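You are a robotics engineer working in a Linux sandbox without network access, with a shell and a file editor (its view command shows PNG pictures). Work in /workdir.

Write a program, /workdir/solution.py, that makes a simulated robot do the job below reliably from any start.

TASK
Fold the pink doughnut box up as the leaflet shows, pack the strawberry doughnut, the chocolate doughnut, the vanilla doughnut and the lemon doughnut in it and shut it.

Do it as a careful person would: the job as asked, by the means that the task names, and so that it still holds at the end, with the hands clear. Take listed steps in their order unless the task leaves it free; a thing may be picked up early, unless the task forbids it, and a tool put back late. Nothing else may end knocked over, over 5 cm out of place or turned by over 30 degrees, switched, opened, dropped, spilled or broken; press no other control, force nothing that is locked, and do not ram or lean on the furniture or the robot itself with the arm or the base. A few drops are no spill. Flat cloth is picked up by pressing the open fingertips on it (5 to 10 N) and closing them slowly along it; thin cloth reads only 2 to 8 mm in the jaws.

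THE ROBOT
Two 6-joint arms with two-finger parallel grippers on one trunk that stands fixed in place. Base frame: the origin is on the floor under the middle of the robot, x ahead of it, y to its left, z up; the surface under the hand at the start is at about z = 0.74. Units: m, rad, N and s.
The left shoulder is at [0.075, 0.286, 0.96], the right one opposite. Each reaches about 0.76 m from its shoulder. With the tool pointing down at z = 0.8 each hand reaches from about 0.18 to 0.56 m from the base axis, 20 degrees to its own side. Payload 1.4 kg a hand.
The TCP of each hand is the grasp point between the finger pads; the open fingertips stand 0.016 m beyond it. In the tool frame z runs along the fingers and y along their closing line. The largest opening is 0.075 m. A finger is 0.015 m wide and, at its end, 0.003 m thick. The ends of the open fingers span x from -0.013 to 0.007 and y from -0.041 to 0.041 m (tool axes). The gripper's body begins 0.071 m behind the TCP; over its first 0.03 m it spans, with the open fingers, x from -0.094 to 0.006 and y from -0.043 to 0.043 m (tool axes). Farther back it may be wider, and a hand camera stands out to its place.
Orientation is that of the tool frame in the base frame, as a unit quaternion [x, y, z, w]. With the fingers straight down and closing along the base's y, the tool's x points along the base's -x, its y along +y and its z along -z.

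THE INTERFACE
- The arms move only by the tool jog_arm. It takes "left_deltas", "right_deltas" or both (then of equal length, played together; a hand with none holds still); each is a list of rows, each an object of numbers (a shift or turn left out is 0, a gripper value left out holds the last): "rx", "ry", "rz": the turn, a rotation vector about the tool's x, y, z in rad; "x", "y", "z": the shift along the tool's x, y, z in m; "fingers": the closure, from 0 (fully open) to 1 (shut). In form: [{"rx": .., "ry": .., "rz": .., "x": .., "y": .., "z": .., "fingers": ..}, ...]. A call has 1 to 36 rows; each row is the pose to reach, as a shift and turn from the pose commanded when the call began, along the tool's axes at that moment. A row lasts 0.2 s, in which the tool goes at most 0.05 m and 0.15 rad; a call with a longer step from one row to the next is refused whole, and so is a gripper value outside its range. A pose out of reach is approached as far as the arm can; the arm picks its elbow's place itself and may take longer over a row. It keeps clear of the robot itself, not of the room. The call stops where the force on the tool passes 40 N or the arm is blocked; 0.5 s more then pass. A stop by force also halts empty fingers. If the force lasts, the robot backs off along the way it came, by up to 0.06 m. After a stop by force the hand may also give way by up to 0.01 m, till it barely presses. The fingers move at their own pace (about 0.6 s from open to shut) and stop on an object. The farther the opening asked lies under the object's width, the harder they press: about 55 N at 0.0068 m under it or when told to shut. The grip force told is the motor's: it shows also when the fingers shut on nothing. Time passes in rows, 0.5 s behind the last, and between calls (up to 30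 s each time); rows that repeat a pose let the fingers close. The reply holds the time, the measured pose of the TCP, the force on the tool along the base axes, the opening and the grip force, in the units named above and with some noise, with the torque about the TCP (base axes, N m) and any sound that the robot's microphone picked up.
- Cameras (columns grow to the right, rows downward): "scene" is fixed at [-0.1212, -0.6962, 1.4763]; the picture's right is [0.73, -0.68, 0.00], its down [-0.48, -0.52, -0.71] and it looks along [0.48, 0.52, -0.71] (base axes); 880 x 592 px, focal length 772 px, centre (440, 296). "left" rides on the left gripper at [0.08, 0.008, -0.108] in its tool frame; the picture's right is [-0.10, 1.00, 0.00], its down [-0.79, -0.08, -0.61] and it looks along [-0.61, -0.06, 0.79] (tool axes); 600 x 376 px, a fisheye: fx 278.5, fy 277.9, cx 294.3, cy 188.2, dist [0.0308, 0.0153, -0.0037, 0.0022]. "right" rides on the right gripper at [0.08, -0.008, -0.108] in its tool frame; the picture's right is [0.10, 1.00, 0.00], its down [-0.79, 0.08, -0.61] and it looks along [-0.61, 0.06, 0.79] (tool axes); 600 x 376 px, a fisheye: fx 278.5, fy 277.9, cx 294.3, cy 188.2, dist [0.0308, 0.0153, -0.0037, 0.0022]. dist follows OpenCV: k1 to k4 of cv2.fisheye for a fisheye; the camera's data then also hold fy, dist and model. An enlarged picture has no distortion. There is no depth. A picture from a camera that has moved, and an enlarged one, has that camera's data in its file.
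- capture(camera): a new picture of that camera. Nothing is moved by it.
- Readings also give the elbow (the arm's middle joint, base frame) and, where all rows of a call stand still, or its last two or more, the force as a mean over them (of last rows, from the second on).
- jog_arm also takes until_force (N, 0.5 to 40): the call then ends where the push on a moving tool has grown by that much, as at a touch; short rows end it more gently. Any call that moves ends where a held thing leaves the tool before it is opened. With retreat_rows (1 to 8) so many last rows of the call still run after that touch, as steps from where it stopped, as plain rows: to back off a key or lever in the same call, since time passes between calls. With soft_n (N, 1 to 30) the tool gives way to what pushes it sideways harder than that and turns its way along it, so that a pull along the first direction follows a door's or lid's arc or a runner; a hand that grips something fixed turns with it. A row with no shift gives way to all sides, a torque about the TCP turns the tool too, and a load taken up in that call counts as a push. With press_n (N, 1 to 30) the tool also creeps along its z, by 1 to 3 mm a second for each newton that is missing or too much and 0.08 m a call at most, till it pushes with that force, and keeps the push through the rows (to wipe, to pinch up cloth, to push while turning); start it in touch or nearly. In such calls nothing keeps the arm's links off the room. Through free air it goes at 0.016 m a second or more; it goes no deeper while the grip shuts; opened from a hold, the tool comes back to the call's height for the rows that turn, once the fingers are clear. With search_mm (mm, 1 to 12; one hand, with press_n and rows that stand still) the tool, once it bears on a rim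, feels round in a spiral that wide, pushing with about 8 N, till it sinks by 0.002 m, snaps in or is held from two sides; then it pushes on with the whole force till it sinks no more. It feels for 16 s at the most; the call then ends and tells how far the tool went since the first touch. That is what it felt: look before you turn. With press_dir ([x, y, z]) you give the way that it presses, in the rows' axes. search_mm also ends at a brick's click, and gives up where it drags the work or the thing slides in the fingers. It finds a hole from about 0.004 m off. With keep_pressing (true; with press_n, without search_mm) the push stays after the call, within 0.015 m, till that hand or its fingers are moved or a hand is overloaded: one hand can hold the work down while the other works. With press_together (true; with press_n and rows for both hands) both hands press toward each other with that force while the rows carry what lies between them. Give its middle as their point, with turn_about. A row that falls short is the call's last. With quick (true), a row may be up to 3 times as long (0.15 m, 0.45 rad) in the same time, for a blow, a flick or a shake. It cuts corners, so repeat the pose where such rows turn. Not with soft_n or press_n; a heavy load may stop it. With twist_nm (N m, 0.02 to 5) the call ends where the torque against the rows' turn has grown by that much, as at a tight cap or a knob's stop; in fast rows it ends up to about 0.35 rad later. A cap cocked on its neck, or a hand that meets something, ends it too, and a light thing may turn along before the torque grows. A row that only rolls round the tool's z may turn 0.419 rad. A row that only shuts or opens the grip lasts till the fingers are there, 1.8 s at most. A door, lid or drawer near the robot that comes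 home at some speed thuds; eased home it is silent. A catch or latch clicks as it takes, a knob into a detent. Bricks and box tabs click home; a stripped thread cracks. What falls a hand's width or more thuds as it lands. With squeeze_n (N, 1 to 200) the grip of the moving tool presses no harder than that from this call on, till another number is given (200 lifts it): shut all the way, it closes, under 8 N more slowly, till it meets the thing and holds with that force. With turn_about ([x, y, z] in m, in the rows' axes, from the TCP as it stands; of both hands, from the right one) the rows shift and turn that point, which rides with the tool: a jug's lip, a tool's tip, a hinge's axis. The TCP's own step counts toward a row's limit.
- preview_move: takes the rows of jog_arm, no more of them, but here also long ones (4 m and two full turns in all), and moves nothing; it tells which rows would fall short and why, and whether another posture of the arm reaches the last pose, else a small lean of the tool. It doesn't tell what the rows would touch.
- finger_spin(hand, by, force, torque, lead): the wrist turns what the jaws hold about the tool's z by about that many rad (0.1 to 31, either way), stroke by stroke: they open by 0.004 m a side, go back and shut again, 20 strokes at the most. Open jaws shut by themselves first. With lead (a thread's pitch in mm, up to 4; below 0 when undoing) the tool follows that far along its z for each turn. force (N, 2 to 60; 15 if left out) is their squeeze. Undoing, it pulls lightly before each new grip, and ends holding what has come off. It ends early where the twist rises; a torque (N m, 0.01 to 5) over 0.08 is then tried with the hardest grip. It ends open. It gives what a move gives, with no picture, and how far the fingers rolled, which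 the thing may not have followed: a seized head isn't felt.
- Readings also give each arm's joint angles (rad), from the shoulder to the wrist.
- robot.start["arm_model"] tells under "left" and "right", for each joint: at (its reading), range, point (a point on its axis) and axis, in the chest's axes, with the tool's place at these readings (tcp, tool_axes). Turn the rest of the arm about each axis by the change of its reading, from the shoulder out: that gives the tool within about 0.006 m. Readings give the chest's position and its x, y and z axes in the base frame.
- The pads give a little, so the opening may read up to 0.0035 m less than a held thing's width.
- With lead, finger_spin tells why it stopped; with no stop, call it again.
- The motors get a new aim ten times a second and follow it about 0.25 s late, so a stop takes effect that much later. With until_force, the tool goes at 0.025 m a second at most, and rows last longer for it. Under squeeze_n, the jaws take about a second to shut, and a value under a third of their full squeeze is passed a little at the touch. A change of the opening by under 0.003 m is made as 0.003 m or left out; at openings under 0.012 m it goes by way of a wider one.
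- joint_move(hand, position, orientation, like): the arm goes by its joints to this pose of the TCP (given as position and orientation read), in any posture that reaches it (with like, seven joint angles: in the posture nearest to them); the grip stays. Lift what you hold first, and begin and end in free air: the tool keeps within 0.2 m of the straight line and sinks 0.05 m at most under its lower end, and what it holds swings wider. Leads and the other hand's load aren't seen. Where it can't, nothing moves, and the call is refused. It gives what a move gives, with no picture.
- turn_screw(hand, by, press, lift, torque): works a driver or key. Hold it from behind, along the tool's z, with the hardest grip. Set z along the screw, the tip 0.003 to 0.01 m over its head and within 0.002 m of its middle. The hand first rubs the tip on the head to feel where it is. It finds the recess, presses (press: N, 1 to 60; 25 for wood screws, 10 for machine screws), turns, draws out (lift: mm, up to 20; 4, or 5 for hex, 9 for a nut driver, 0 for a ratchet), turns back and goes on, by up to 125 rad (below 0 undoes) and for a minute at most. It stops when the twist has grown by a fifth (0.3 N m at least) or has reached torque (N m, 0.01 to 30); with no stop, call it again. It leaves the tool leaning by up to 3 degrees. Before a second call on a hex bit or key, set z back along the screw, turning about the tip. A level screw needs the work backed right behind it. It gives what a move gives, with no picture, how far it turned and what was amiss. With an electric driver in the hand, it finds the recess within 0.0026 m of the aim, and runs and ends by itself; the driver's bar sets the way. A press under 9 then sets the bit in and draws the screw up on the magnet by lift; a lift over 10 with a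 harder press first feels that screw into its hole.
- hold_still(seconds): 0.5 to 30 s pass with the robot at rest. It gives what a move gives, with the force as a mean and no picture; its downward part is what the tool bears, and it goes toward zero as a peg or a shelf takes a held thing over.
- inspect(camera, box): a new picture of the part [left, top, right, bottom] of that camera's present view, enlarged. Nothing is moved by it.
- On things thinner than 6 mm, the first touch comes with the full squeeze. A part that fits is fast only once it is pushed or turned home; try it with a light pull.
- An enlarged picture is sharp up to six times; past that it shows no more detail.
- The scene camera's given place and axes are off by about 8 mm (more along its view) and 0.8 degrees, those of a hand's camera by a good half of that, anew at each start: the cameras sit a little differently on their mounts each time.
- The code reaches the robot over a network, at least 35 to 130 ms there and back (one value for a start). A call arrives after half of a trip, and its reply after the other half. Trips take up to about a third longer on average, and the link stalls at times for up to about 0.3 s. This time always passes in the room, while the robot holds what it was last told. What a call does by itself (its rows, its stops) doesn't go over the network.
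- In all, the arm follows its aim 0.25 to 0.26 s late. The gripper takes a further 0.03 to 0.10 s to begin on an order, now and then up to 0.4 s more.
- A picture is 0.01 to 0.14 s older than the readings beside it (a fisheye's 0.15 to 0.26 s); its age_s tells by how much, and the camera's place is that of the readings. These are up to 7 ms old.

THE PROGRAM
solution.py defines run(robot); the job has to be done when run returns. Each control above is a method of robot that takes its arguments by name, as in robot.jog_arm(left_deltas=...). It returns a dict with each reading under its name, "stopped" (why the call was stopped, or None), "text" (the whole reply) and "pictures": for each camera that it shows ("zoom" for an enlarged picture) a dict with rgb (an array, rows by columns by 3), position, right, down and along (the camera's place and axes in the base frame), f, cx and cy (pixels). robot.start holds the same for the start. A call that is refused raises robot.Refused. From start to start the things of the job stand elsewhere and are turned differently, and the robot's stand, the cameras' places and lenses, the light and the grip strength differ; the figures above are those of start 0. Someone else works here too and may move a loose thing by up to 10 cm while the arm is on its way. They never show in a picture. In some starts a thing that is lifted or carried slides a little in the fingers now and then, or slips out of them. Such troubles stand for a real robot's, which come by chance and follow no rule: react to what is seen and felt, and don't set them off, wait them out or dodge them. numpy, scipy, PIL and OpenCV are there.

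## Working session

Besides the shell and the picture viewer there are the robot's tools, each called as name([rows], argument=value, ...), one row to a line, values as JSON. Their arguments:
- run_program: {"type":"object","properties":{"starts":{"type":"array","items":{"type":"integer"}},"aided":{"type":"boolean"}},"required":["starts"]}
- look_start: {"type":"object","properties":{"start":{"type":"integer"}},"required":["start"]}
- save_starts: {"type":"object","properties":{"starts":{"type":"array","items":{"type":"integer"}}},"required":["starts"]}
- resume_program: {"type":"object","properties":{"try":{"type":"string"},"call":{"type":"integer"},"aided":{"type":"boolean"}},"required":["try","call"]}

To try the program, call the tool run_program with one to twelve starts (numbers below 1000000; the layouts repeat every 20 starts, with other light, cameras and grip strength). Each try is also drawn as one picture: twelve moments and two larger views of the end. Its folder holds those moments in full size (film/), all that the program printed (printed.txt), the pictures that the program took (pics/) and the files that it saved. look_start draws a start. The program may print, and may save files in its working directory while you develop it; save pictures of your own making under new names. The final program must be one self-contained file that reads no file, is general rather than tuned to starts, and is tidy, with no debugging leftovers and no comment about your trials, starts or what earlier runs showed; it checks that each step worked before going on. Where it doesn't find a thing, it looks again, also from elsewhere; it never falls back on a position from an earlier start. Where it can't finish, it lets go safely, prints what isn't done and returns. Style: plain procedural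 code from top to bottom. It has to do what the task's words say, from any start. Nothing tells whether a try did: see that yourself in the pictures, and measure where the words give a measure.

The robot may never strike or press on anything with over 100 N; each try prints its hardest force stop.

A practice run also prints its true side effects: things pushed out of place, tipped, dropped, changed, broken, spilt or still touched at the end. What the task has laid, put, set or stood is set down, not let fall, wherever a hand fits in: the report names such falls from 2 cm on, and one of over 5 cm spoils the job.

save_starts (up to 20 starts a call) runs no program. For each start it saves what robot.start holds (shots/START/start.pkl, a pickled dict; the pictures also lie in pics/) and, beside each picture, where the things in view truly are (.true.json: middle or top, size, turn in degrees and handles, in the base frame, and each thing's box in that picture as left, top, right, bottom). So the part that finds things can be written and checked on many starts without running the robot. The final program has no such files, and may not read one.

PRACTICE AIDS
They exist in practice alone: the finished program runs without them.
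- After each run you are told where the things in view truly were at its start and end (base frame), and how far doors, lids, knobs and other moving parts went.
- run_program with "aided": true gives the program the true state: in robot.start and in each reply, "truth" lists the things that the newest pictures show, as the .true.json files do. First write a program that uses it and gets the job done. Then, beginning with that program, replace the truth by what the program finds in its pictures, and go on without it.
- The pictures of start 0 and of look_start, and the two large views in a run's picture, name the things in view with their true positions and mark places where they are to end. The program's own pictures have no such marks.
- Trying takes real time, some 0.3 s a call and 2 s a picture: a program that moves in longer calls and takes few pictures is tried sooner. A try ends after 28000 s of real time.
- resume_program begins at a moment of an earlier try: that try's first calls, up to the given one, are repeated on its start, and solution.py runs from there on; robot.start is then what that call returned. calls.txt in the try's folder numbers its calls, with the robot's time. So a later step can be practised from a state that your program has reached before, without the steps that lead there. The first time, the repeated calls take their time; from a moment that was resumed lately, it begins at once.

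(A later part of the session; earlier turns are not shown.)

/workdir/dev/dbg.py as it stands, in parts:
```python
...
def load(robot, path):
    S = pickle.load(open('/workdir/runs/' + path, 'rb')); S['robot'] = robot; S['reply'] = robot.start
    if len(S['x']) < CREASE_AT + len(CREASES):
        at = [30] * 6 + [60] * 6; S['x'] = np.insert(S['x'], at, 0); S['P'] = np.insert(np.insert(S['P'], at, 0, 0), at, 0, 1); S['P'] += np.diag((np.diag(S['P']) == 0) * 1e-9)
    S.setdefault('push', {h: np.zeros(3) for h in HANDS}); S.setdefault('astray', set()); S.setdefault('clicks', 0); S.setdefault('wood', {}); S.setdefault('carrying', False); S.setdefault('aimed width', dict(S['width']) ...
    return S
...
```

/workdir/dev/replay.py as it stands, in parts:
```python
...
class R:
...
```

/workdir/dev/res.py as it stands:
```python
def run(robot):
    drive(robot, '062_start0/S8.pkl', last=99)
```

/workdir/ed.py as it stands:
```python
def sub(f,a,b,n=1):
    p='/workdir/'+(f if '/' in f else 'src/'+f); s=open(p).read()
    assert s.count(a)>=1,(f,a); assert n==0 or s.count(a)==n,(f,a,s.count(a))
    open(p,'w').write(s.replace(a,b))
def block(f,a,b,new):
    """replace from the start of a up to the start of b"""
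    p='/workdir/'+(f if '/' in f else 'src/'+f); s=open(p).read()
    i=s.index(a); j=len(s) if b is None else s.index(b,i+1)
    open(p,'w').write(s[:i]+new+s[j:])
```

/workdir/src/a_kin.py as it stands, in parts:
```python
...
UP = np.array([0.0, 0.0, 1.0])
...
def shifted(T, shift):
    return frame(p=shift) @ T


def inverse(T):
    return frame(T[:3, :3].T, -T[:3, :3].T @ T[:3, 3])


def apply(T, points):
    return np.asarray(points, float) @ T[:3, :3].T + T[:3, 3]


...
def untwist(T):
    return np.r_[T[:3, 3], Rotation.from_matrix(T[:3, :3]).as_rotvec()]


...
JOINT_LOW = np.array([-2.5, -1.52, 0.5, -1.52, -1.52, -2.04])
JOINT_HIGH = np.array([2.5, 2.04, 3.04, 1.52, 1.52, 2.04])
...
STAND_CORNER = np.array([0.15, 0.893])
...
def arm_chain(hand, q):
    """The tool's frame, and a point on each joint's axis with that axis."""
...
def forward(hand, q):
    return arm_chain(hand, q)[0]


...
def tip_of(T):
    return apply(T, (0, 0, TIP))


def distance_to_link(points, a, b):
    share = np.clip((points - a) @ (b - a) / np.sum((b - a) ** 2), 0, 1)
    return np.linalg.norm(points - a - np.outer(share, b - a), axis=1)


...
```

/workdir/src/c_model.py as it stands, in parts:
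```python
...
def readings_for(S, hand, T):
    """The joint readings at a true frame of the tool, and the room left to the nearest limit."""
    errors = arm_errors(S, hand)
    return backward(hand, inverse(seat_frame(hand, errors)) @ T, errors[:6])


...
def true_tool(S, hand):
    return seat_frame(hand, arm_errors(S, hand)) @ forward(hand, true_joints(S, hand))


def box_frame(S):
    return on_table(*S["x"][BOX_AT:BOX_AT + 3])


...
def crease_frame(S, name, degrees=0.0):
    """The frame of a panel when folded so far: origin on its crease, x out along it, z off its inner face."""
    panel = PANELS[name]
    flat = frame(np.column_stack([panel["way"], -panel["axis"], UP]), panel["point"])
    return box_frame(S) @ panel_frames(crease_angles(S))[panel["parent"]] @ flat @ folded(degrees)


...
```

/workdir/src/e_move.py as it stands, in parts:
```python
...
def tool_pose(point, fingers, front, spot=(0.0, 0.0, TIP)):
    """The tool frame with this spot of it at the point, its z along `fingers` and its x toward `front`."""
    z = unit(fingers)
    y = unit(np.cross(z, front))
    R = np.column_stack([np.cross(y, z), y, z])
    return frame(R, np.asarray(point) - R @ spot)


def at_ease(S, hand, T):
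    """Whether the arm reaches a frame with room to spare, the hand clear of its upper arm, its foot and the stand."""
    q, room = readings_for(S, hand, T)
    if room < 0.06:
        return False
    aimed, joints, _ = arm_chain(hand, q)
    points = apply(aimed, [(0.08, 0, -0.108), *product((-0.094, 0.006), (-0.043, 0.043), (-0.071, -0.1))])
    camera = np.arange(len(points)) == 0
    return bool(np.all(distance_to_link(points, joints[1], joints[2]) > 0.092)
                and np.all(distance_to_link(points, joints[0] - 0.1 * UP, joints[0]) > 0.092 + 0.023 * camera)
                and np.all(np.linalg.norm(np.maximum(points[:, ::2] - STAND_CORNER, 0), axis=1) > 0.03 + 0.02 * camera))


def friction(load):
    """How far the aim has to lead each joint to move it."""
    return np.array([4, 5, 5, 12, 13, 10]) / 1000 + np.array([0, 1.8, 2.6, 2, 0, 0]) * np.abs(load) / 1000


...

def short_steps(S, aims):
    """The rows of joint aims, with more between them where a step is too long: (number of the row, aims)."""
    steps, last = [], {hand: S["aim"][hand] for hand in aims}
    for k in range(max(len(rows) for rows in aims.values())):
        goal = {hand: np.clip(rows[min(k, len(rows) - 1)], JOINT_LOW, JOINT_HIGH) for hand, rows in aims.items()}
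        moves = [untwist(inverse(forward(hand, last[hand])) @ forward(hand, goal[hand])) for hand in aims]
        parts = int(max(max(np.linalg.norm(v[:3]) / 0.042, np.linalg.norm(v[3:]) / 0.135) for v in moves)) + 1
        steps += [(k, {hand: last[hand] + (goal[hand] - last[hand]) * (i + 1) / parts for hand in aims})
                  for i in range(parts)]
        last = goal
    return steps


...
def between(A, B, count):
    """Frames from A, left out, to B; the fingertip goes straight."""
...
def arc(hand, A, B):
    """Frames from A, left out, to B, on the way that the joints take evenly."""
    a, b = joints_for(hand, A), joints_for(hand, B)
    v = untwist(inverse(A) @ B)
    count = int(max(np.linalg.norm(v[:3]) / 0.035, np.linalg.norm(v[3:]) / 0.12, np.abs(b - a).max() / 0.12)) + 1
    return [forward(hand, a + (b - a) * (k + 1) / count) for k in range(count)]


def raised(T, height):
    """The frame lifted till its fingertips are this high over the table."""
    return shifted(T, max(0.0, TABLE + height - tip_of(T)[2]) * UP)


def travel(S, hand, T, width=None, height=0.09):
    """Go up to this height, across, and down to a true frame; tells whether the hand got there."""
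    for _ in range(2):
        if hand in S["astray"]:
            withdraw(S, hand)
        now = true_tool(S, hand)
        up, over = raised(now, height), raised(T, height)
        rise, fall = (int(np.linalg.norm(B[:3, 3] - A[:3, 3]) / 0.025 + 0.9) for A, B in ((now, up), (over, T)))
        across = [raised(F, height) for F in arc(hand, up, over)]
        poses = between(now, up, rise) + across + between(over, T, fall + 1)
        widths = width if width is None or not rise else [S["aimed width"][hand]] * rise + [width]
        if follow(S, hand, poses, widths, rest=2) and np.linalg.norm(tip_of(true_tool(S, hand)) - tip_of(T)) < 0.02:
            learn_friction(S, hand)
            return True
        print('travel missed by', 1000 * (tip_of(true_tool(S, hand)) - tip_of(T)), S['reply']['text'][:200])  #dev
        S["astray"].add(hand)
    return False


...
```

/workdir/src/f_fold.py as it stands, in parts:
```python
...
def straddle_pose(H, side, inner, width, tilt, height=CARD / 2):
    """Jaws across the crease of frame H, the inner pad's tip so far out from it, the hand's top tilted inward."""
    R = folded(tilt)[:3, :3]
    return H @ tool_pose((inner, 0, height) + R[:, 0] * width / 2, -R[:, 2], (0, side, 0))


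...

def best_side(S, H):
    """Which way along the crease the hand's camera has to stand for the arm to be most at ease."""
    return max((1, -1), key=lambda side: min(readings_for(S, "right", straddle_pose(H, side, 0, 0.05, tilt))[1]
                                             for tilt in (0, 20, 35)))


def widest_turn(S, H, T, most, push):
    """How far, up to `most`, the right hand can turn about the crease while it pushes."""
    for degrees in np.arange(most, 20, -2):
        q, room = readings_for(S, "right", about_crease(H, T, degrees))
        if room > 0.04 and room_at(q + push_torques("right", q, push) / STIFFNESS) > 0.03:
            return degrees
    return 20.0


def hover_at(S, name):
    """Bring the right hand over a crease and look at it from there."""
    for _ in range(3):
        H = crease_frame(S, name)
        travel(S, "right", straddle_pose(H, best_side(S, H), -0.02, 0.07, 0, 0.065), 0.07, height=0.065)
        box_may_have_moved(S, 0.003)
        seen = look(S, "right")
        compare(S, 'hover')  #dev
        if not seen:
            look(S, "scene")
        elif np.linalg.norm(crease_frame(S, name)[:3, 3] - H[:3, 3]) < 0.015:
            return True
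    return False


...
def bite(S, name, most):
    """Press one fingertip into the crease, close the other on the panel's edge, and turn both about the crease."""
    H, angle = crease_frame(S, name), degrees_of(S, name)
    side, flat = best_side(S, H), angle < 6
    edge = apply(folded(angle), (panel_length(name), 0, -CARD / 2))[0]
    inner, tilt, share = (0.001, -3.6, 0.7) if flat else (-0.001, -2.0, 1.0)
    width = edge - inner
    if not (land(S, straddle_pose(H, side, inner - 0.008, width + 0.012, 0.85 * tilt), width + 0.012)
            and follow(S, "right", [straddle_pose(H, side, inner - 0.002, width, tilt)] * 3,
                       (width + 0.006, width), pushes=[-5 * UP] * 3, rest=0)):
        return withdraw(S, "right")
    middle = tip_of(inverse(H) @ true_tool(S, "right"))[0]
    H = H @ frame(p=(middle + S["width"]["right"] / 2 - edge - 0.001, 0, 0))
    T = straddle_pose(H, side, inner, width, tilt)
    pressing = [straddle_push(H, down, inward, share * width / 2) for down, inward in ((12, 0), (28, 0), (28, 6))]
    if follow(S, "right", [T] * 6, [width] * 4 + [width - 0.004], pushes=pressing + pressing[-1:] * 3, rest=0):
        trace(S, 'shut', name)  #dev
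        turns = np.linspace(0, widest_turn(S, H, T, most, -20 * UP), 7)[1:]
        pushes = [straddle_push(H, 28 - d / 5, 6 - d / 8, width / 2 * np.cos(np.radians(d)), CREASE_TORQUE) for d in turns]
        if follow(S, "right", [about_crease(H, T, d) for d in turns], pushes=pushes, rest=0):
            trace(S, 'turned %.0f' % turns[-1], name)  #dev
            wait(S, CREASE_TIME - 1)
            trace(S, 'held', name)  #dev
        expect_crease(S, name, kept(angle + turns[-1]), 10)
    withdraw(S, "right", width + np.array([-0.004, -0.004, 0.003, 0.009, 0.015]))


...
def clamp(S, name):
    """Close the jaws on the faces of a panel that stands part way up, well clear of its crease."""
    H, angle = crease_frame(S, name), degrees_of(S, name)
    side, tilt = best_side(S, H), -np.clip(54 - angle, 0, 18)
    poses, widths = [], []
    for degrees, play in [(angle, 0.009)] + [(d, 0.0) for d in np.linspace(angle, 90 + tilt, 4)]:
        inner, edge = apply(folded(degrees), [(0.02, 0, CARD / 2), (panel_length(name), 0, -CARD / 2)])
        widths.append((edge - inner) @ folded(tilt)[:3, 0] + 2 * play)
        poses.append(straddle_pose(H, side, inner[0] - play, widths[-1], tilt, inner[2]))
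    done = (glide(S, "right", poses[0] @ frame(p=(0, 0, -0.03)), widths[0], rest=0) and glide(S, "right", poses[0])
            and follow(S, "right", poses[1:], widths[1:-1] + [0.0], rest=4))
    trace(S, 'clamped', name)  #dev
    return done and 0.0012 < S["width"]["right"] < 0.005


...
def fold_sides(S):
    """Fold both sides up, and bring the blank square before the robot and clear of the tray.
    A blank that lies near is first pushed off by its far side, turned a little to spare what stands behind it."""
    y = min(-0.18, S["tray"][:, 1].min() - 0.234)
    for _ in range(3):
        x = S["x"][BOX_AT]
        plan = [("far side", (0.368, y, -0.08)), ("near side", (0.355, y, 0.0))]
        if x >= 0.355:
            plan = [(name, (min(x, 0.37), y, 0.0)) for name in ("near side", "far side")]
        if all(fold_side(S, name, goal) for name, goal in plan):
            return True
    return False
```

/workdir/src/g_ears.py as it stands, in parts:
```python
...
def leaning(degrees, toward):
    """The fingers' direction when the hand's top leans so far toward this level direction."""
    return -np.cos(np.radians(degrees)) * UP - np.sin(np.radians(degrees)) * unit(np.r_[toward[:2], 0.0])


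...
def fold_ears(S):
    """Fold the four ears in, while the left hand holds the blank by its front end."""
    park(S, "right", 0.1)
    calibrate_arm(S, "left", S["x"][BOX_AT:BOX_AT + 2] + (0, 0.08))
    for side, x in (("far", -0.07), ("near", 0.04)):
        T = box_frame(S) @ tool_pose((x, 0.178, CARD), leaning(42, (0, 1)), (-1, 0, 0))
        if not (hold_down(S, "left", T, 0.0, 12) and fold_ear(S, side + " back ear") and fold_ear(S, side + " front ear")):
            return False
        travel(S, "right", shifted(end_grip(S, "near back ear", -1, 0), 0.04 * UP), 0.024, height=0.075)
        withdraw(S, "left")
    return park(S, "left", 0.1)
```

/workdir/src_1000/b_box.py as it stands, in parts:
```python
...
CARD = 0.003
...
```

```bash
cd /workdir; cat > a.py <<'E'
from ed import *
block('e_move.py','def at_ease','def friction','''def body_gap(S, hand, T):
    """How much more room than it needs a hand at this frame has to its upper arm, its arm's foot and the stand."""
    aimed, joints, _ = arm_chain(hand, readings_for(S, hand, T)[0])
    points = apply(aimed, [(0.08, 0, -0.108), *product((-0.094, 0.006), (-0.043, 0.043), (-0.071, -0.1))])
    camera = np.arange(len(points)) == 0
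    return np.min([distance_to_link(points, joints[1], joints[2]) - 0.092,
                   distance_to_link(points, joints[0] - 0.1 * UP, joints[0]) - 0.092 - 0.023 * camera,
                   np.linalg.norm(np.maximum(points[:, ::2] - STAND_CORNER, 0), axis=1) - 0.03 - 0.02 * camera])


def at_ease(S, hand, T):
    """Whether the arm reaches a frame with room to spare."""
    return readings_for(S, hand, T)[1] > 0.06 and body_gap(S, hand, T) > 0


''')
block('e_move.py','def short_steps','def jog','''def fits_a_row(hand, a, b):
    v = untwist(inverse(forward(hand, a)) @ forward(hand, b))
    return np.linalg.norm(v[:3]) < 0.044 and np.linalg.norm(v[3:]) < 0.14


def short_steps(S, aims):
    """The rows of joint aims, with more between them where a step is too long: (number of the row, aims)."""
    steps, last = [], {hand: S["aim"][hand] for hand in aims}
    for k in range(max(len(rows) for rows in aims.values())):
        goal = {hand: np.clip(rows[min(k, len(rows) - 1)], JOINT_LOW, JOINT_HIGH) for hand, rows in aims.items()}
        for parts in range(1, 100):
            lines = {hand: np.linspace(last[hand], goal[hand], parts + 1) for hand in aims}
            if all(fits_a_row(hand, a, b) for hand, line in lines.items() for a, b in zip(line, line[1:])):
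                break
        steps += [(k, {hand: lines[hand][i + 1] for hand in aims}) for i in range(parts)]
        last = goal
    return steps


''')
sub('e_move.py','def travel(','''def way_across(S, hand, A, B, height):
    """Frames from A, left out, to B, at least so high; where the hand would brush the robot it swings farther out."""
    ways = []
    for x in (0.0, 0.31, 0.35, 0.39):
        stations = [A] + [shifted(T, (x - tip_of(T)[0], 0, 0)) for T in (A, B) if tip_of(T)[0] < x] + [B]
        poses = [raised(F, height) for a, b in zip(stations, stations[1:]) for F in arc(hand, a, b)]
        ways.append((min(body_gap(S, hand, F) for F in poses), poses))
        if ways[-1][0] > min(0.0, body_gap(S, hand, A), body_gap(S, hand, B)) - 0.003:
            break
    return max(ways, key=lambda way: way[0])[1]


def travel(''')
sub('e_move.py','''        across = [raised(F, height) for F in arc(hand, up, over)]
        poses = between(now, up, rise) + across + between(over, T, fall + 1)''','''        poses = between(now, up, rise) + way_across(S, hand, up, over, height) + between(over, T, fall + 1)''')
sub('e_move.py','''stations = [A] + [shifted(T, (x - tip_of(T)[0], 0, 0)) for T in (A, B) if tip_of(T)[0] < x] + [B]''','''stations = [A] + [shifted(T, (x - tip_of(T)[0], 0, 0)) for T in (A, B) if tip_of(T)[0] < x] + [B]''')
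block('f_fold.py','def best_side','def widest_turn','''def present_side(S, H):
    """Which way along the crease the right hand's camera stands."""
    return 1 if true_tool(S, "right")[:3, 0] @ H[:3, 1] > 0 else -1


def best_side(S, H):
    """Which way along the crease the hand's camera has to stand for the arm to be at ease."""
    def ease(side):
        poses = [straddle_pose(H, side, 0, 0.05, tilt) for tilt in (0, 20, 35)]
        room = min(min(readings_for(S, "right", T)[1], 0.3 + 10 * body_gap(S, "right", T)) for T in poses)
        return min(room, 0.3) + 0.05 * (side == present_side(S, H))
    return max((1, -1), key=ease)


''')
sub('f_fold.py','side, flat = best_side(S, H)','side, flat = present_side(S, H)')
sub('f_fold.py','side, tilt = best_side(S, H)','side, tilt = present_side(S, H)')
sub('f_fold.py','''        travel(S, "right", straddle_pose(H, best_side(S, H), -0.02, 0.07, 0, 0.065), 0.07, height=0.065)
''','''        there = travel(S, "right", straddle_pose(H, best_side(S, H), -0.02, 0.07, 0, 0.065), 0.07, height=0.065)
''')
sub('f_fold.py','elif np.linalg.norm(crease_frame','elif there and np.linalg.norm(crease_frame')
sub('f_fold.py','("near side", (0.355, y, 0.0))','("near side", (0.36, y, -0.02))')
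sub('g_ears.py','''    for side, x in (("far", -0.07), ("near", 0.04)):
        T = box_frame(S) @ tool_pose((x, 0.178, CARD), leaning(42, (0, 1)), (-1, 0, 0))
''','''    for side, first in (("far", -0.07), ("near", 0.04)):
        for x in first + np.arange(0, 0.05, 0.005):
            T = box_frame(S) @ tool_pose((x, 0.178, CARD), leaning(42, (0, 1)), (-1, 0, 0))
            if body_gap(S, "left", T) > 0.006:
                break
''')
E
python3 a.py; ./mk.sh dev/full.py; cat > a.py <<'E'
import sys,time; sys.path.insert(0,'dev')
from replay import *
r=R(); r.start={}
S=load(r,'067_start19/S2.pkl'); L=pickle.load(open('runs/067_start19/log.pkl','rb'))
e=min(L,key=lambda e:abs(e['reply']['time']-85.9))
for k in ('aim','q','way','push'): S[k]=e[k]
S['x']=e['x']
H=crease_frame(S,'near side'); print(present_side(S,H),best_side(S,H))
A=true_tool(S,'right'); t=time.time()
for n in ('near side','far side'):
  for side in (1,-1):
    B=straddle_pose(crease_frame(S,n),side,-0.02,0.07,0,0.065); w=way_across(S,'right',A,B,0.065); print(n,side,len(w),min(body_gap(S,'right',F) for F in w),readings_for(S,'right',B)[0])
print(time.time()-t)
E
python3 a.py
```

```text
1 1
near side 1 1 0.030400649806897766 [ 0.2 -0.1  2.6  0.6 -0.   1.4]
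near side -1 33 0.025948025890642715 [-0.3 -0.1  2.6  0.6 -0.  -1.3]
far side 1 27 0.04613953748124297 [-0.1  0.6  1.6  0.8 -0.  -1.5]
far side -1 9 0.06734099636878764 [ 0.1  0.6  1.7  0.8 -0.   1.5]
0.06456947326660156
```

```bash
cd /workdir && ls src dev && wc -l src/*.py solution.py && cat mk.sh dev/final.sh dev/res.sh dev/full.py
```

```text
dev:
batch.py
cal1.py
cal2.pkl
cal2.py
cal3.py
cal4.py
cal5.py
cal6.py
dbg.py
exp1.py
exp10.py
exp11.py
exp12.py
exp13.py
exp14.py
exp15.py
exp16.py
exp17.py
exp18.py
exp19.py
exp2.py
exp20.py
exp21.py
exp22.py
exp23.py
exp24.py
exp25.py
exp26.py
exp27.py
exp28.py
exp29.py
exp3.py
exp30.py
exp31.py
exp32.py
exp33.py
exp34.py
exp35.py
exp36.py
exp37.py
exp4.py
exp5.py
exp6.py
exp7.py
exp8.py
exp9.py
exp_cal.py
final.sh
fit0.py
full.py
geo.py
geom0.py
kin0.py
mont.py
off.py
old_shut.txt
pinch.py
plate.py
poses.pkl
poses.py
rect.py
replay.py
res.py
res.sh
show.py
showlog.py
starts.pkl
stiff.py
t3.py
t_fit.py
t_kin.py
tips.py
trk.py

src:
a_kin.py
b_box.py
c_model.py
d_see.py
d_sweets.py
e_move.py
e_start.py
f_fold.py
g_ears.py
h_front.py
i_lid.py
j_pack.py
k_shut.py
y_run.py
   165 src/a_kin.py
    53 src/b_box.py
   164 src/c_model.py
   309 src/d_see.py
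    76 src/d_sweets.py
   250 src/e_move.py
    78 src/e_start.py
   213 src/f_fold.py
    74 src/g_ears.py
   138 src/h_front.py
   249 src/i_lid.py
   190 src/j_pack.py
   113 src/k_shut.py
    33 src/y_run.py
  2285 solution.py
  4390 total
#!/bin/sh
cd /workdir; cat src/[a-y]_*.py dev/dbg.py "$@" > solution.py; python3 -c "import solution"
#!/bin/sh
cd /workdir; cat src/[a-y]_*.py | grep -v '#dev$' > solution.py; python3 -c "import solution"; wc -l solution.py
#!/bin/sh
# res.sh RUN K [LAST]: build a program that resumes at checkpoint K of RUN; prints the call
cd /workdir; printf "def run(robot):\n    drive(robot, '$1/S$2.pkl', last=${3:-99})\n" > dev/res.py; ./mk.sh dev/res.py
python3 -c "import pickle; print('call', pickle.load(open('runs/$1/S$2.pkl','rb'))['calls'])"
def run(robot):
    drive(robot)
```

run_program(starts=[8,19], aided=true)

```text
start 8: the program ran to its end; ended at 608 s after 321 calls; force stops 0; side effects: doughnut box roll is still touched; doughnut box inner is still touched; doughnut box right dust is still touched; picture: runs/068_start8/film.png
truly, at the start (base frame, m): pink doughnut box middle [0.226, -0.209, 0.741], turned 170.0 degrees; strawberry doughnut middle [0.271, 0.148, 0.755], turned 176.0 degrees; pink doughnut box inside top [0.225, -0.211, 0.743], turned 170.0 degrees; chocolate doughnut middle [0.264, 0.063, 0.755], turned -114.0 degrees; vanilla doughnut middle [0.357, 0.142, 0.754], turned -44.0 degrees; lemon doughnut middle [0.35, 0.057, 0.755], turned 26.0 degrees; doughnut tray middle [0.311, 0.103, 0.745], turned -94.0 degrees; pink doughnut box left front ear middle [0.36, -0.108, 0.741], turned to -0.0 degrees (shut 90.0, open 0.0); pink doughnut box front wall middle [0.246, -0.09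, 0.741], turned to -0.0 degrees (shut 90.0, open 0.0); pink doughnut box left side middle [0.34, -0.229, 0.741], turned to 0.0 degrees (shut 90.0, open 0.0); pink doughnut box wall top middle [0.251, -0.063, 0.741], turned to 0.0 degrees (shut 90.0, open 0.0); pink doughnut box inner wall middle [0.255, -0.037, 0.741], turned to 0.0 degrees (shut 90.0, open 0.0); pink doughnut box right front ear middle [0.132, -0.069, 0.741], turned to -0.0 degrees (shut 90.0, open 0.0); pink doughnut box left back ear middle [0.319, -0.347, 0.741], turned to 0.0 degrees (shut 90.0, open 0.0); pink doughnut box back wall middle [0.206, -0.328, 0.741], turned to 0.0 degrees (shut 90.0, open 0.0); doughnut box leaflet middle [0.58, -0.177, 0.873], turned -89.0 degrees
truly, at the end (base frame, m): pink doughnut box middle [0.308, 0.201, 0.89], turned -178.0 degrees; chocolate doughnut middle [0.264, 0.063, 0.755], turned -114.0 degrees; vanilla doughnut middle [0.357, 0.142, 0.754], turned -44.0 degrees; lemon doughnut middle [0.35, 0.057, 0.755], turned 26.0 degrees; pink doughnut box inner wall middle [0.341, 0.246, 0.987], turned to 43.2 degrees (shut 90.0, open 0.0); pink doughnut box wall top middle [0.336, 0.27, 0.977], turned to 4.8 degrees (shut 90.0, open 0.0); pink doughnut box front wall middle [0.328, 0.279, 0.953], turned to 83.9 degrees (shut 90.0, open 0.0); pink doughnut box left front ear middle [0.399, 0.272, 0.933], turned to 90.8 degrees (shut 90.0, open 0.0); pink doughnut box left lid wing middle [0.385, -0.017, 0.768], turned to 0.6 degrees (shut 90.0, open 0.0); pink doughnut box right front ear middle [0.26, 0.267, 0.983], turned to 90.8 degrees (shut 90.0, open 0.0); pink doughnut box lid middle [0.285, -0.017, 0.804], turned to 4.1 degrees (shut 90.0, open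 0.0); pink doughnut box lid flap middle [0.277, -0.123, 0.771], turned to 0.5 degrees (shut 90.0, open 0.0); pink doughnut box left side middle [0.41, 0.194, 0.875], turned to 67.9 degrees (shut 90.0, open 0.0); pink doughnut box right side middle [0.219, 0.188, 0.942], turned to 65.9 degrees (shut 90.0, open 0.0); pink doughnut box back wall middle [0.294, 0.092, 0.84], turned to 4.5 degrees (shut 90.0, open 0.0); pink doughnut box right lid wing middle [0.185, -0.023, 0.838], turned to 0.3 degrees (shut 90.0, open 0.0)
truly, parts that move: pink doughnut box left front ear turns from 90 (shut) to 0 (open) degrees: -0 at the start, -13.9 to 153.7 on the way, 90.8 at the end; pink doughnut box front wall turns from 90 (shut) to 0 (open) degrees: -0 at the start, -1.1 to 110 on the way, 83.9 at the end; pink doughnut box left side turns from 90 (shut) to 0 (open) degrees: 0 at the start, 0 to 142.7 on the way, 67.9 at the end; pink doughnut box wall top turns from 90 (shut) to 0 (open) degrees: 0 at the start, -0.4 to 9.7 on the way, 4.8 at the end; pink doughnut box inner wall turns from 90 (shut) to 0 (open) degrees: 0 at the start, 0 to 58.6 on the way, 43.2 at the end; pink doughnut box right front ear turns from 90 (shut) to 0 (open) degrees: -0 at the start, -5.3 to 153.8 on the way, 90.8 at the end; pink doughnut box left back ear turns from 90 (shut) to 0 (open) degrees: 0 at the start, -14.2 to 153.1 on the way, 89.3 at the end; pink doughnut box back wall turns from 90 (shut) to 0 (open) degrees: 0 at the start, -0.3 to 4.5 on the way, 4.5 at the end
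433 held w 40.8 8.1 [16.  -1.8 16.7] [-3.4, 2.9, 23.2] 35.6 [3.  1.5] -0
438 hover near 0.97  [ 358.7 -237.2] -1.4 ([0.361, -0.234], -2.0)
445 shut w 43.0 17.7 [17.   2.2 -0.8] [-2.1, 6.2, 24.5] 17.4 [2.3 1.2] -1
454 turned 42 w 40.9 4.5 [13.1  0.9 16.4] [0.8, 3.1, 19.1] 57.9 [2.3 1.2] -1
458 held w 40.9 5.5 [13.   0.8 16.3] [-1.3, 3.1, 21.0] 58.6 [2.3 1.2] -1
464 hover near 0.71 far side 84/76 [ 361.6 -245.1] -2.7 ([0.363, -0.242], -3.0)
481 front near 0.82 front 0/0 far side 84/76 [ 362.6 -246.4] -2.8 ([0.364, -0.242], -3.0)
63 43 [76.4 25.8] [119.4   9.6] 0.1 [3, 0, 32] [1.4 4.4] -3.0 0
65 31 [80.6 11.3] [118.4   2.1] 0.0 [0, 0, 32] [1.4 4.4] -3.0 0
68 21 [82.8  7.8] [116.2   2.4] 0.0 [0, 0, 32] [1.4 4.4] -3.0 0
75 15 [89.9  5.2] [115.8   2.1] 0.0 [0, 0, 32] [1.4 4.4] -3.0 0
517 up? front top inner near 0.82 front 3/-0 top 3/0 inner 21/32 [ 362.9 -246.5] -2.6 ([0.364, -0.242], -3.0)
531 hover near 0.95 inner 27/32 [ 362.5 -246.4] -2.6 ([0.364, -0.242], -3.0)
543 front near 0.93 inner 29/32 front 1/3 [ 362.1 -249. ] -2.6 ([0.364, -0.242], -3.0)
63 43 [48. 75.] [88.2 53. ] 0.1 [97, 3, 32] [1.9 6. ] -3.0 0
65 31 [44.2 70. ] [83.5 53.5] 34.3 [99, 6, 33] [1.9 6. ] -3.0 0
68 21 [39.3 66.4] [79.2 52.6] 58.2 [103, 6, 33] [1.9 6. ] -3.0 0
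75 15 [38.  64.4] [78.1 51.4] 57.9 [105, 6, 31] [1.9 6. ] -3.0 0
581 up? front top inner near 0.93 inner 20/27 top 1/5 front 4/110 far front ear 90/151 near front ear 90/151 far side 80/62 near side 75/62 [ 359.5 -244.8] -0.4 ([0.364, -0.243], -3.0)
595 hover NOT SEEN inner 20/43 top 1/5 front 4/84 lid 0/4 far side 80/68 near side 75/66 [ 359.5 -244.8] -0.4 ([0.309, 0.2], 2.0)
599 hover NOT SEEN inner 20/43 top 1/5 front 4/84 lid 0/4 far side 80/68 near side 75/66 back 0/4 [ 359.5 -244.8] -0.4 ([0.308, 0.2], 2.0)
604 hover NOT SEEN inner 20/43 top 1/5 front 4/84 lid 0/4 far side 80/68 near side 75/66 back 0/4 [ 359.5 -244.8] -0.4 ([0.308, 0.201], 2.0)
604 STEP 3 False [65.9, 67.9, '?', '?', 90.8, 90.8, 83.9, 4.8, 43.2, 4.5, 4.1, 0.3, 0.6, 0.5] [-51.5 445.8] 33
ALERTS ['214 stopped in row 6 (right hand): the held thing left the tool; the comma', '447 stopped in row 6 (right hand): the held thing left the tool; the comma', '449 stopped in row 2 (right hand): the held thing left the tool; the comma', '451 stopped in row 2 (right hand): the held thing left the tool; the comma', '453 stopped in row 2 (right hand): the held thing left the tool; the comma']
0:ok@8/16s/cpu5 1:ok@127/256s/cpu6 2:ok@197/414s/cpu5 3:FAILED@321/608s/cpu18

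start 19: the program ran to its end; ended at 532 s after 291 calls; force stops 1, the hardest at 40 N; side effects: doughnut box inner is still touched; picture: runs/068_start19/film.png
truly, at the start (base frame, m): pink doughnut box middle [0.415, -0.319, 0.741], turned -178.0 degrees; strawberry doughnut middle [0.367, 0.072, 0.755], turned -166.0 degrees; pink doughnut box inside top [0.415, -0.321, 0.743], turned -178.0 degrees; chocolate doughnut middle [0.387, -0.011, 0.755], turned -96.0 degrees; vanilla doughnut middle [0.45, 0.092, 0.754], turned -26.0 degrees; lemon doughnut middle [0.47, 0.009, 0.755], turned 44.0 degrees; pink doughnut box right front ear middle [0.295, -0.201, 0.741], turned to -0.0 degrees (shut 90.0, open 0.0); pink doughnut box right side middle [0.299, -0.324, 0.741], turned to 0.0 degrees (shut 90.0, open 0.0); doughnut tray middle [0.418, 0.041, 0.745], turned -76.0 degrees; pink doughnut box front wall middle [0.41, -0.198, 0.741], turned to -0.0 degrees (shut 90.0, open 0.0); pink doughnut box wall top middle [0.409, -0.171, 0.741], turned to 0.0 degrees (shut 90.0, open 0.0); pink doughnut box inner wall middle [0.408, -0.144, 0.741], turned to 0.0 degrees (shut 90.0, open 0.0); pink doughnut box right back ear middle [0.304, -0.444, 0.741], turned to 0.0 degrees (shut 90.0, open 0.0); pink doughnut box left front ear middle [0.526, -0.192, 0.741], turned to -0.0 degrees (shut 90.0, open 0.0); pink doughnut box back wall middle [0.419, -0.44, 0.741], turned to 0.0 degrees (shut 90.0, open 0.0); pink doughnut box left side middle [0.53, -0.315, 0.741], turned to 0.0 degrees (shut 90.0, open 0.0)
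truly, at the end (base frame, m): pink doughnut box middle [0.305, 0.193, 0.892], turned -177.0 degrees; strawberry doughnut middle [0.367, 0.072, 0.755], turned -166.0 degrees; pink doughnut box inside top [0.305, 0.191, 0.893], turned -177.0 degrees; chocolate doughnut middle [0.381, -0.006, 0.755], turned -96.0 degrees; vanilla doughnut middle [0.45, 0.092, 0.754], turned -26.0 degrees; lemon doughnut middle [0.47, 0.009, 0.755], turned 44.0 degrees; pink doughnut box inner wall middle [0.339, 0.236, 0.987], turned to 37.7 degrees (shut 90.0, open 0.0); pink doughnut box wall top middle [0.334, 0.259, 0.976], turned to 5.2 degrees (shut 90.0, open 0.0); pink doughnut box front wall middle [0.324, 0.27, 0.953], turned to 88.1 degrees (shut 90.0, open 0.0); pink doughnut box left front ear middle [0.395, 0.265, 0.932], turned to 92.8 degrees (shut 90.0, open 0.0); pink doughnut box right front ear middle [0.258, 0.258, 0.985], turned to 92.8 degrees (shut 90.0, open 0.0); pink doughnut box left side middle [0.406, 0.188, 0.875], turned to 68.0 degrees (shut 90.0, open 0.0); pink doughnut box right side middle [0.218, 0.179, 0.947], turned to 67.3 degrees (shut 90.0, open 0.0); pink doughnut box lid flap middle [0.276, -0.133, 0.776], turned to 0.3 degrees (shut 90.0, open 0.0); pink doughnut box left back ear middle [0.375, 0.098, 0.854], turned to 89.5 degrees (shut 90.0, open 0.0); pink doughnut box right back ear middle [0.234, 0.091, 0.908], turned to 89.5 degrees (shut 90.0, open 0.0)
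truly, parts that move: pink doughnut box right front ear turns from 90 (shut) to 0 (open) degrees: -0 at the start, -10 to 154.1 on the way, 92.8 at the end; pink doughnut box right side turns from 90 (shut) to 0 (open) degrees: 0 at the start, 0 to 140.8 on the way, 67.3 at the end; pink doughnut box front wall turns from 90 (shut) to 0 (open) degrees: -0 at the start, -1.2 to 112.4 on the way, 88.1 at the end; pink doughnut box wall top turns from 90 (shut) to 0 (open) degrees: 0 at the start, -0.3 to 8 on the way, 5.2 at the end; pink doughnut box inner wall turns from 90 (shut) to 0 (open) degrees: 0 at the start, 0 to 52.3 on the way, 37.7 at the end; pink doughnut box right back ear turns from 90 (shut) to 0 (open) degrees: 0 at the start, -10.3 to 153.6 on the way, 89.5 at the end; pink doughnut box left front ear turns from 90 (shut) to 0 (open) degrees: -0 at the start, -14.4 to 154 on the way, 92.8 at the end; pink doughnut box back wall turns from 90 (shut) to 0 (open) degrees: 0 at the start, -1 to 4.4 on the way, 4.4 at the end
([0.37, -0.325], -2.0)
travel missed by [11.4 -1.7 18.9] time: 500.4
left_position: [0.3443, 0.2399, 0.9961]
left_orientation: [0.006, 1.0, 0.013, -0.016]
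left_wrist_force: [3.6, -0.9, 0.6]
left_mean force: [3.33, -0.86, 0.86]
left_torque: [0.05, -0.09, 0.2
travel missed by [ 3.9 -8.7 20.3] time: 505.1
left_position: [0.3435, 0.2401, 0.9964]
left_orientation: [0.007, 1.0, 0.013, -0.018]
left_wrist_force: [2.3, -1.2, 0.9]
left_mean force: [2.91, -1.03, 0.59]
left_torque: [0.06, -0.11, 0.1
505 hover NOT SEEN inner 57/38 top 36/5 front 58/88 near front ear 90/93 far side 79/68 near side 84/67 back -0/4 [ 382.5 -314.9] -2.2 ([0.304, 0.193], 3.0)
travel missed by [  0.4 -10.2  18.8] time: 512.0
left_position: [0.344, 0.2402, 0.9963]
left_orientation: [0.006, 1.0, 0.014, -0.017]
left_wrist_force: [0.1, 0.0, -0.3]
left_torque: [-0.01, -0.04, 0.0]
left_grip_width: 0.0415
left_grippe
travel missed by [  1.1 -11.6  18.1] time: 516.3
left_position: [0.3442, 0.24, 0.9958]
left_orientation: [0.006, 1.0, 0.013, -0.016]
left_wrist_force: [0.3, 0.6, 0.9]
left_torque: [-0.03, -0.04, 0.01]
left_grip_width: 0.0415
left_gripper
516 hover NOT SEEN inner 57/38 top 36/5 front 58/88 near front ear 90/93 far side 79/68 near side 84/67 [ 382.5 -314.9] -2.2 ([0.305, 0.193], 3.0)
travel missed by [ -1.  -10.2  17.8] time: 523.2
left_position: [0.3443, 0.2396, 0.9957]
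left_orientation: [0.006, 1.0, 0.012, -0.016]
left_wrist_force: [-0.7, 0.3, 0.4]
left_torque: [0.0, -0.02, -0.03]
left_grip_width: 0.0415
left_gripp
travel missed by [ 1.9 -9.4 20.5] time: 528.0
left_position: [0.3446, 0.2394, 0.996]
left_orientation: [0.007, 1.0, 0.012, -0.016]
left_wrist_force: [-0.1, 0.4, -0.4]
left_mean force: [-0.24, -0.14, -0.42]
left_torque: [-0.03, -0.03, 
528 hover NOT SEEN inner 57/38 top 36/5 front 58/88 near front ear 90/93 far side 79/68 near side 84/67 [ 382.5 -314.9] -2.2 ([0.305, 0.193], 3.0)
528 STEP 3 False [67.3, 68.0, 89.5, 89.5, 92.8, 92.8, 88.1, 5.2, 37.7, '?', '?', '?', '?', 0.3] [-77.5 507.9] 33 the right forearm leant on something, up to 38 N hardest press of base, trunk or arm so far: 38 N
ALERTS ['46 stopped in row 6 (right hand): the held thing left the tool; the comma', '512 stopped in row 5 (right hand): the arm was blocked (forearm on somethi', '516 stopped in row 5 (right hand): the force on the tool passed its limit ', '523 stopped in row 5 (right hand): the arm was blocked (forearm on somethi']
0:ok@9/15s/cpu5 1:ok@92/176s/cpu4 2:ok@160/327s/cpu5 3:FAILED@291/532s/cpu16
```

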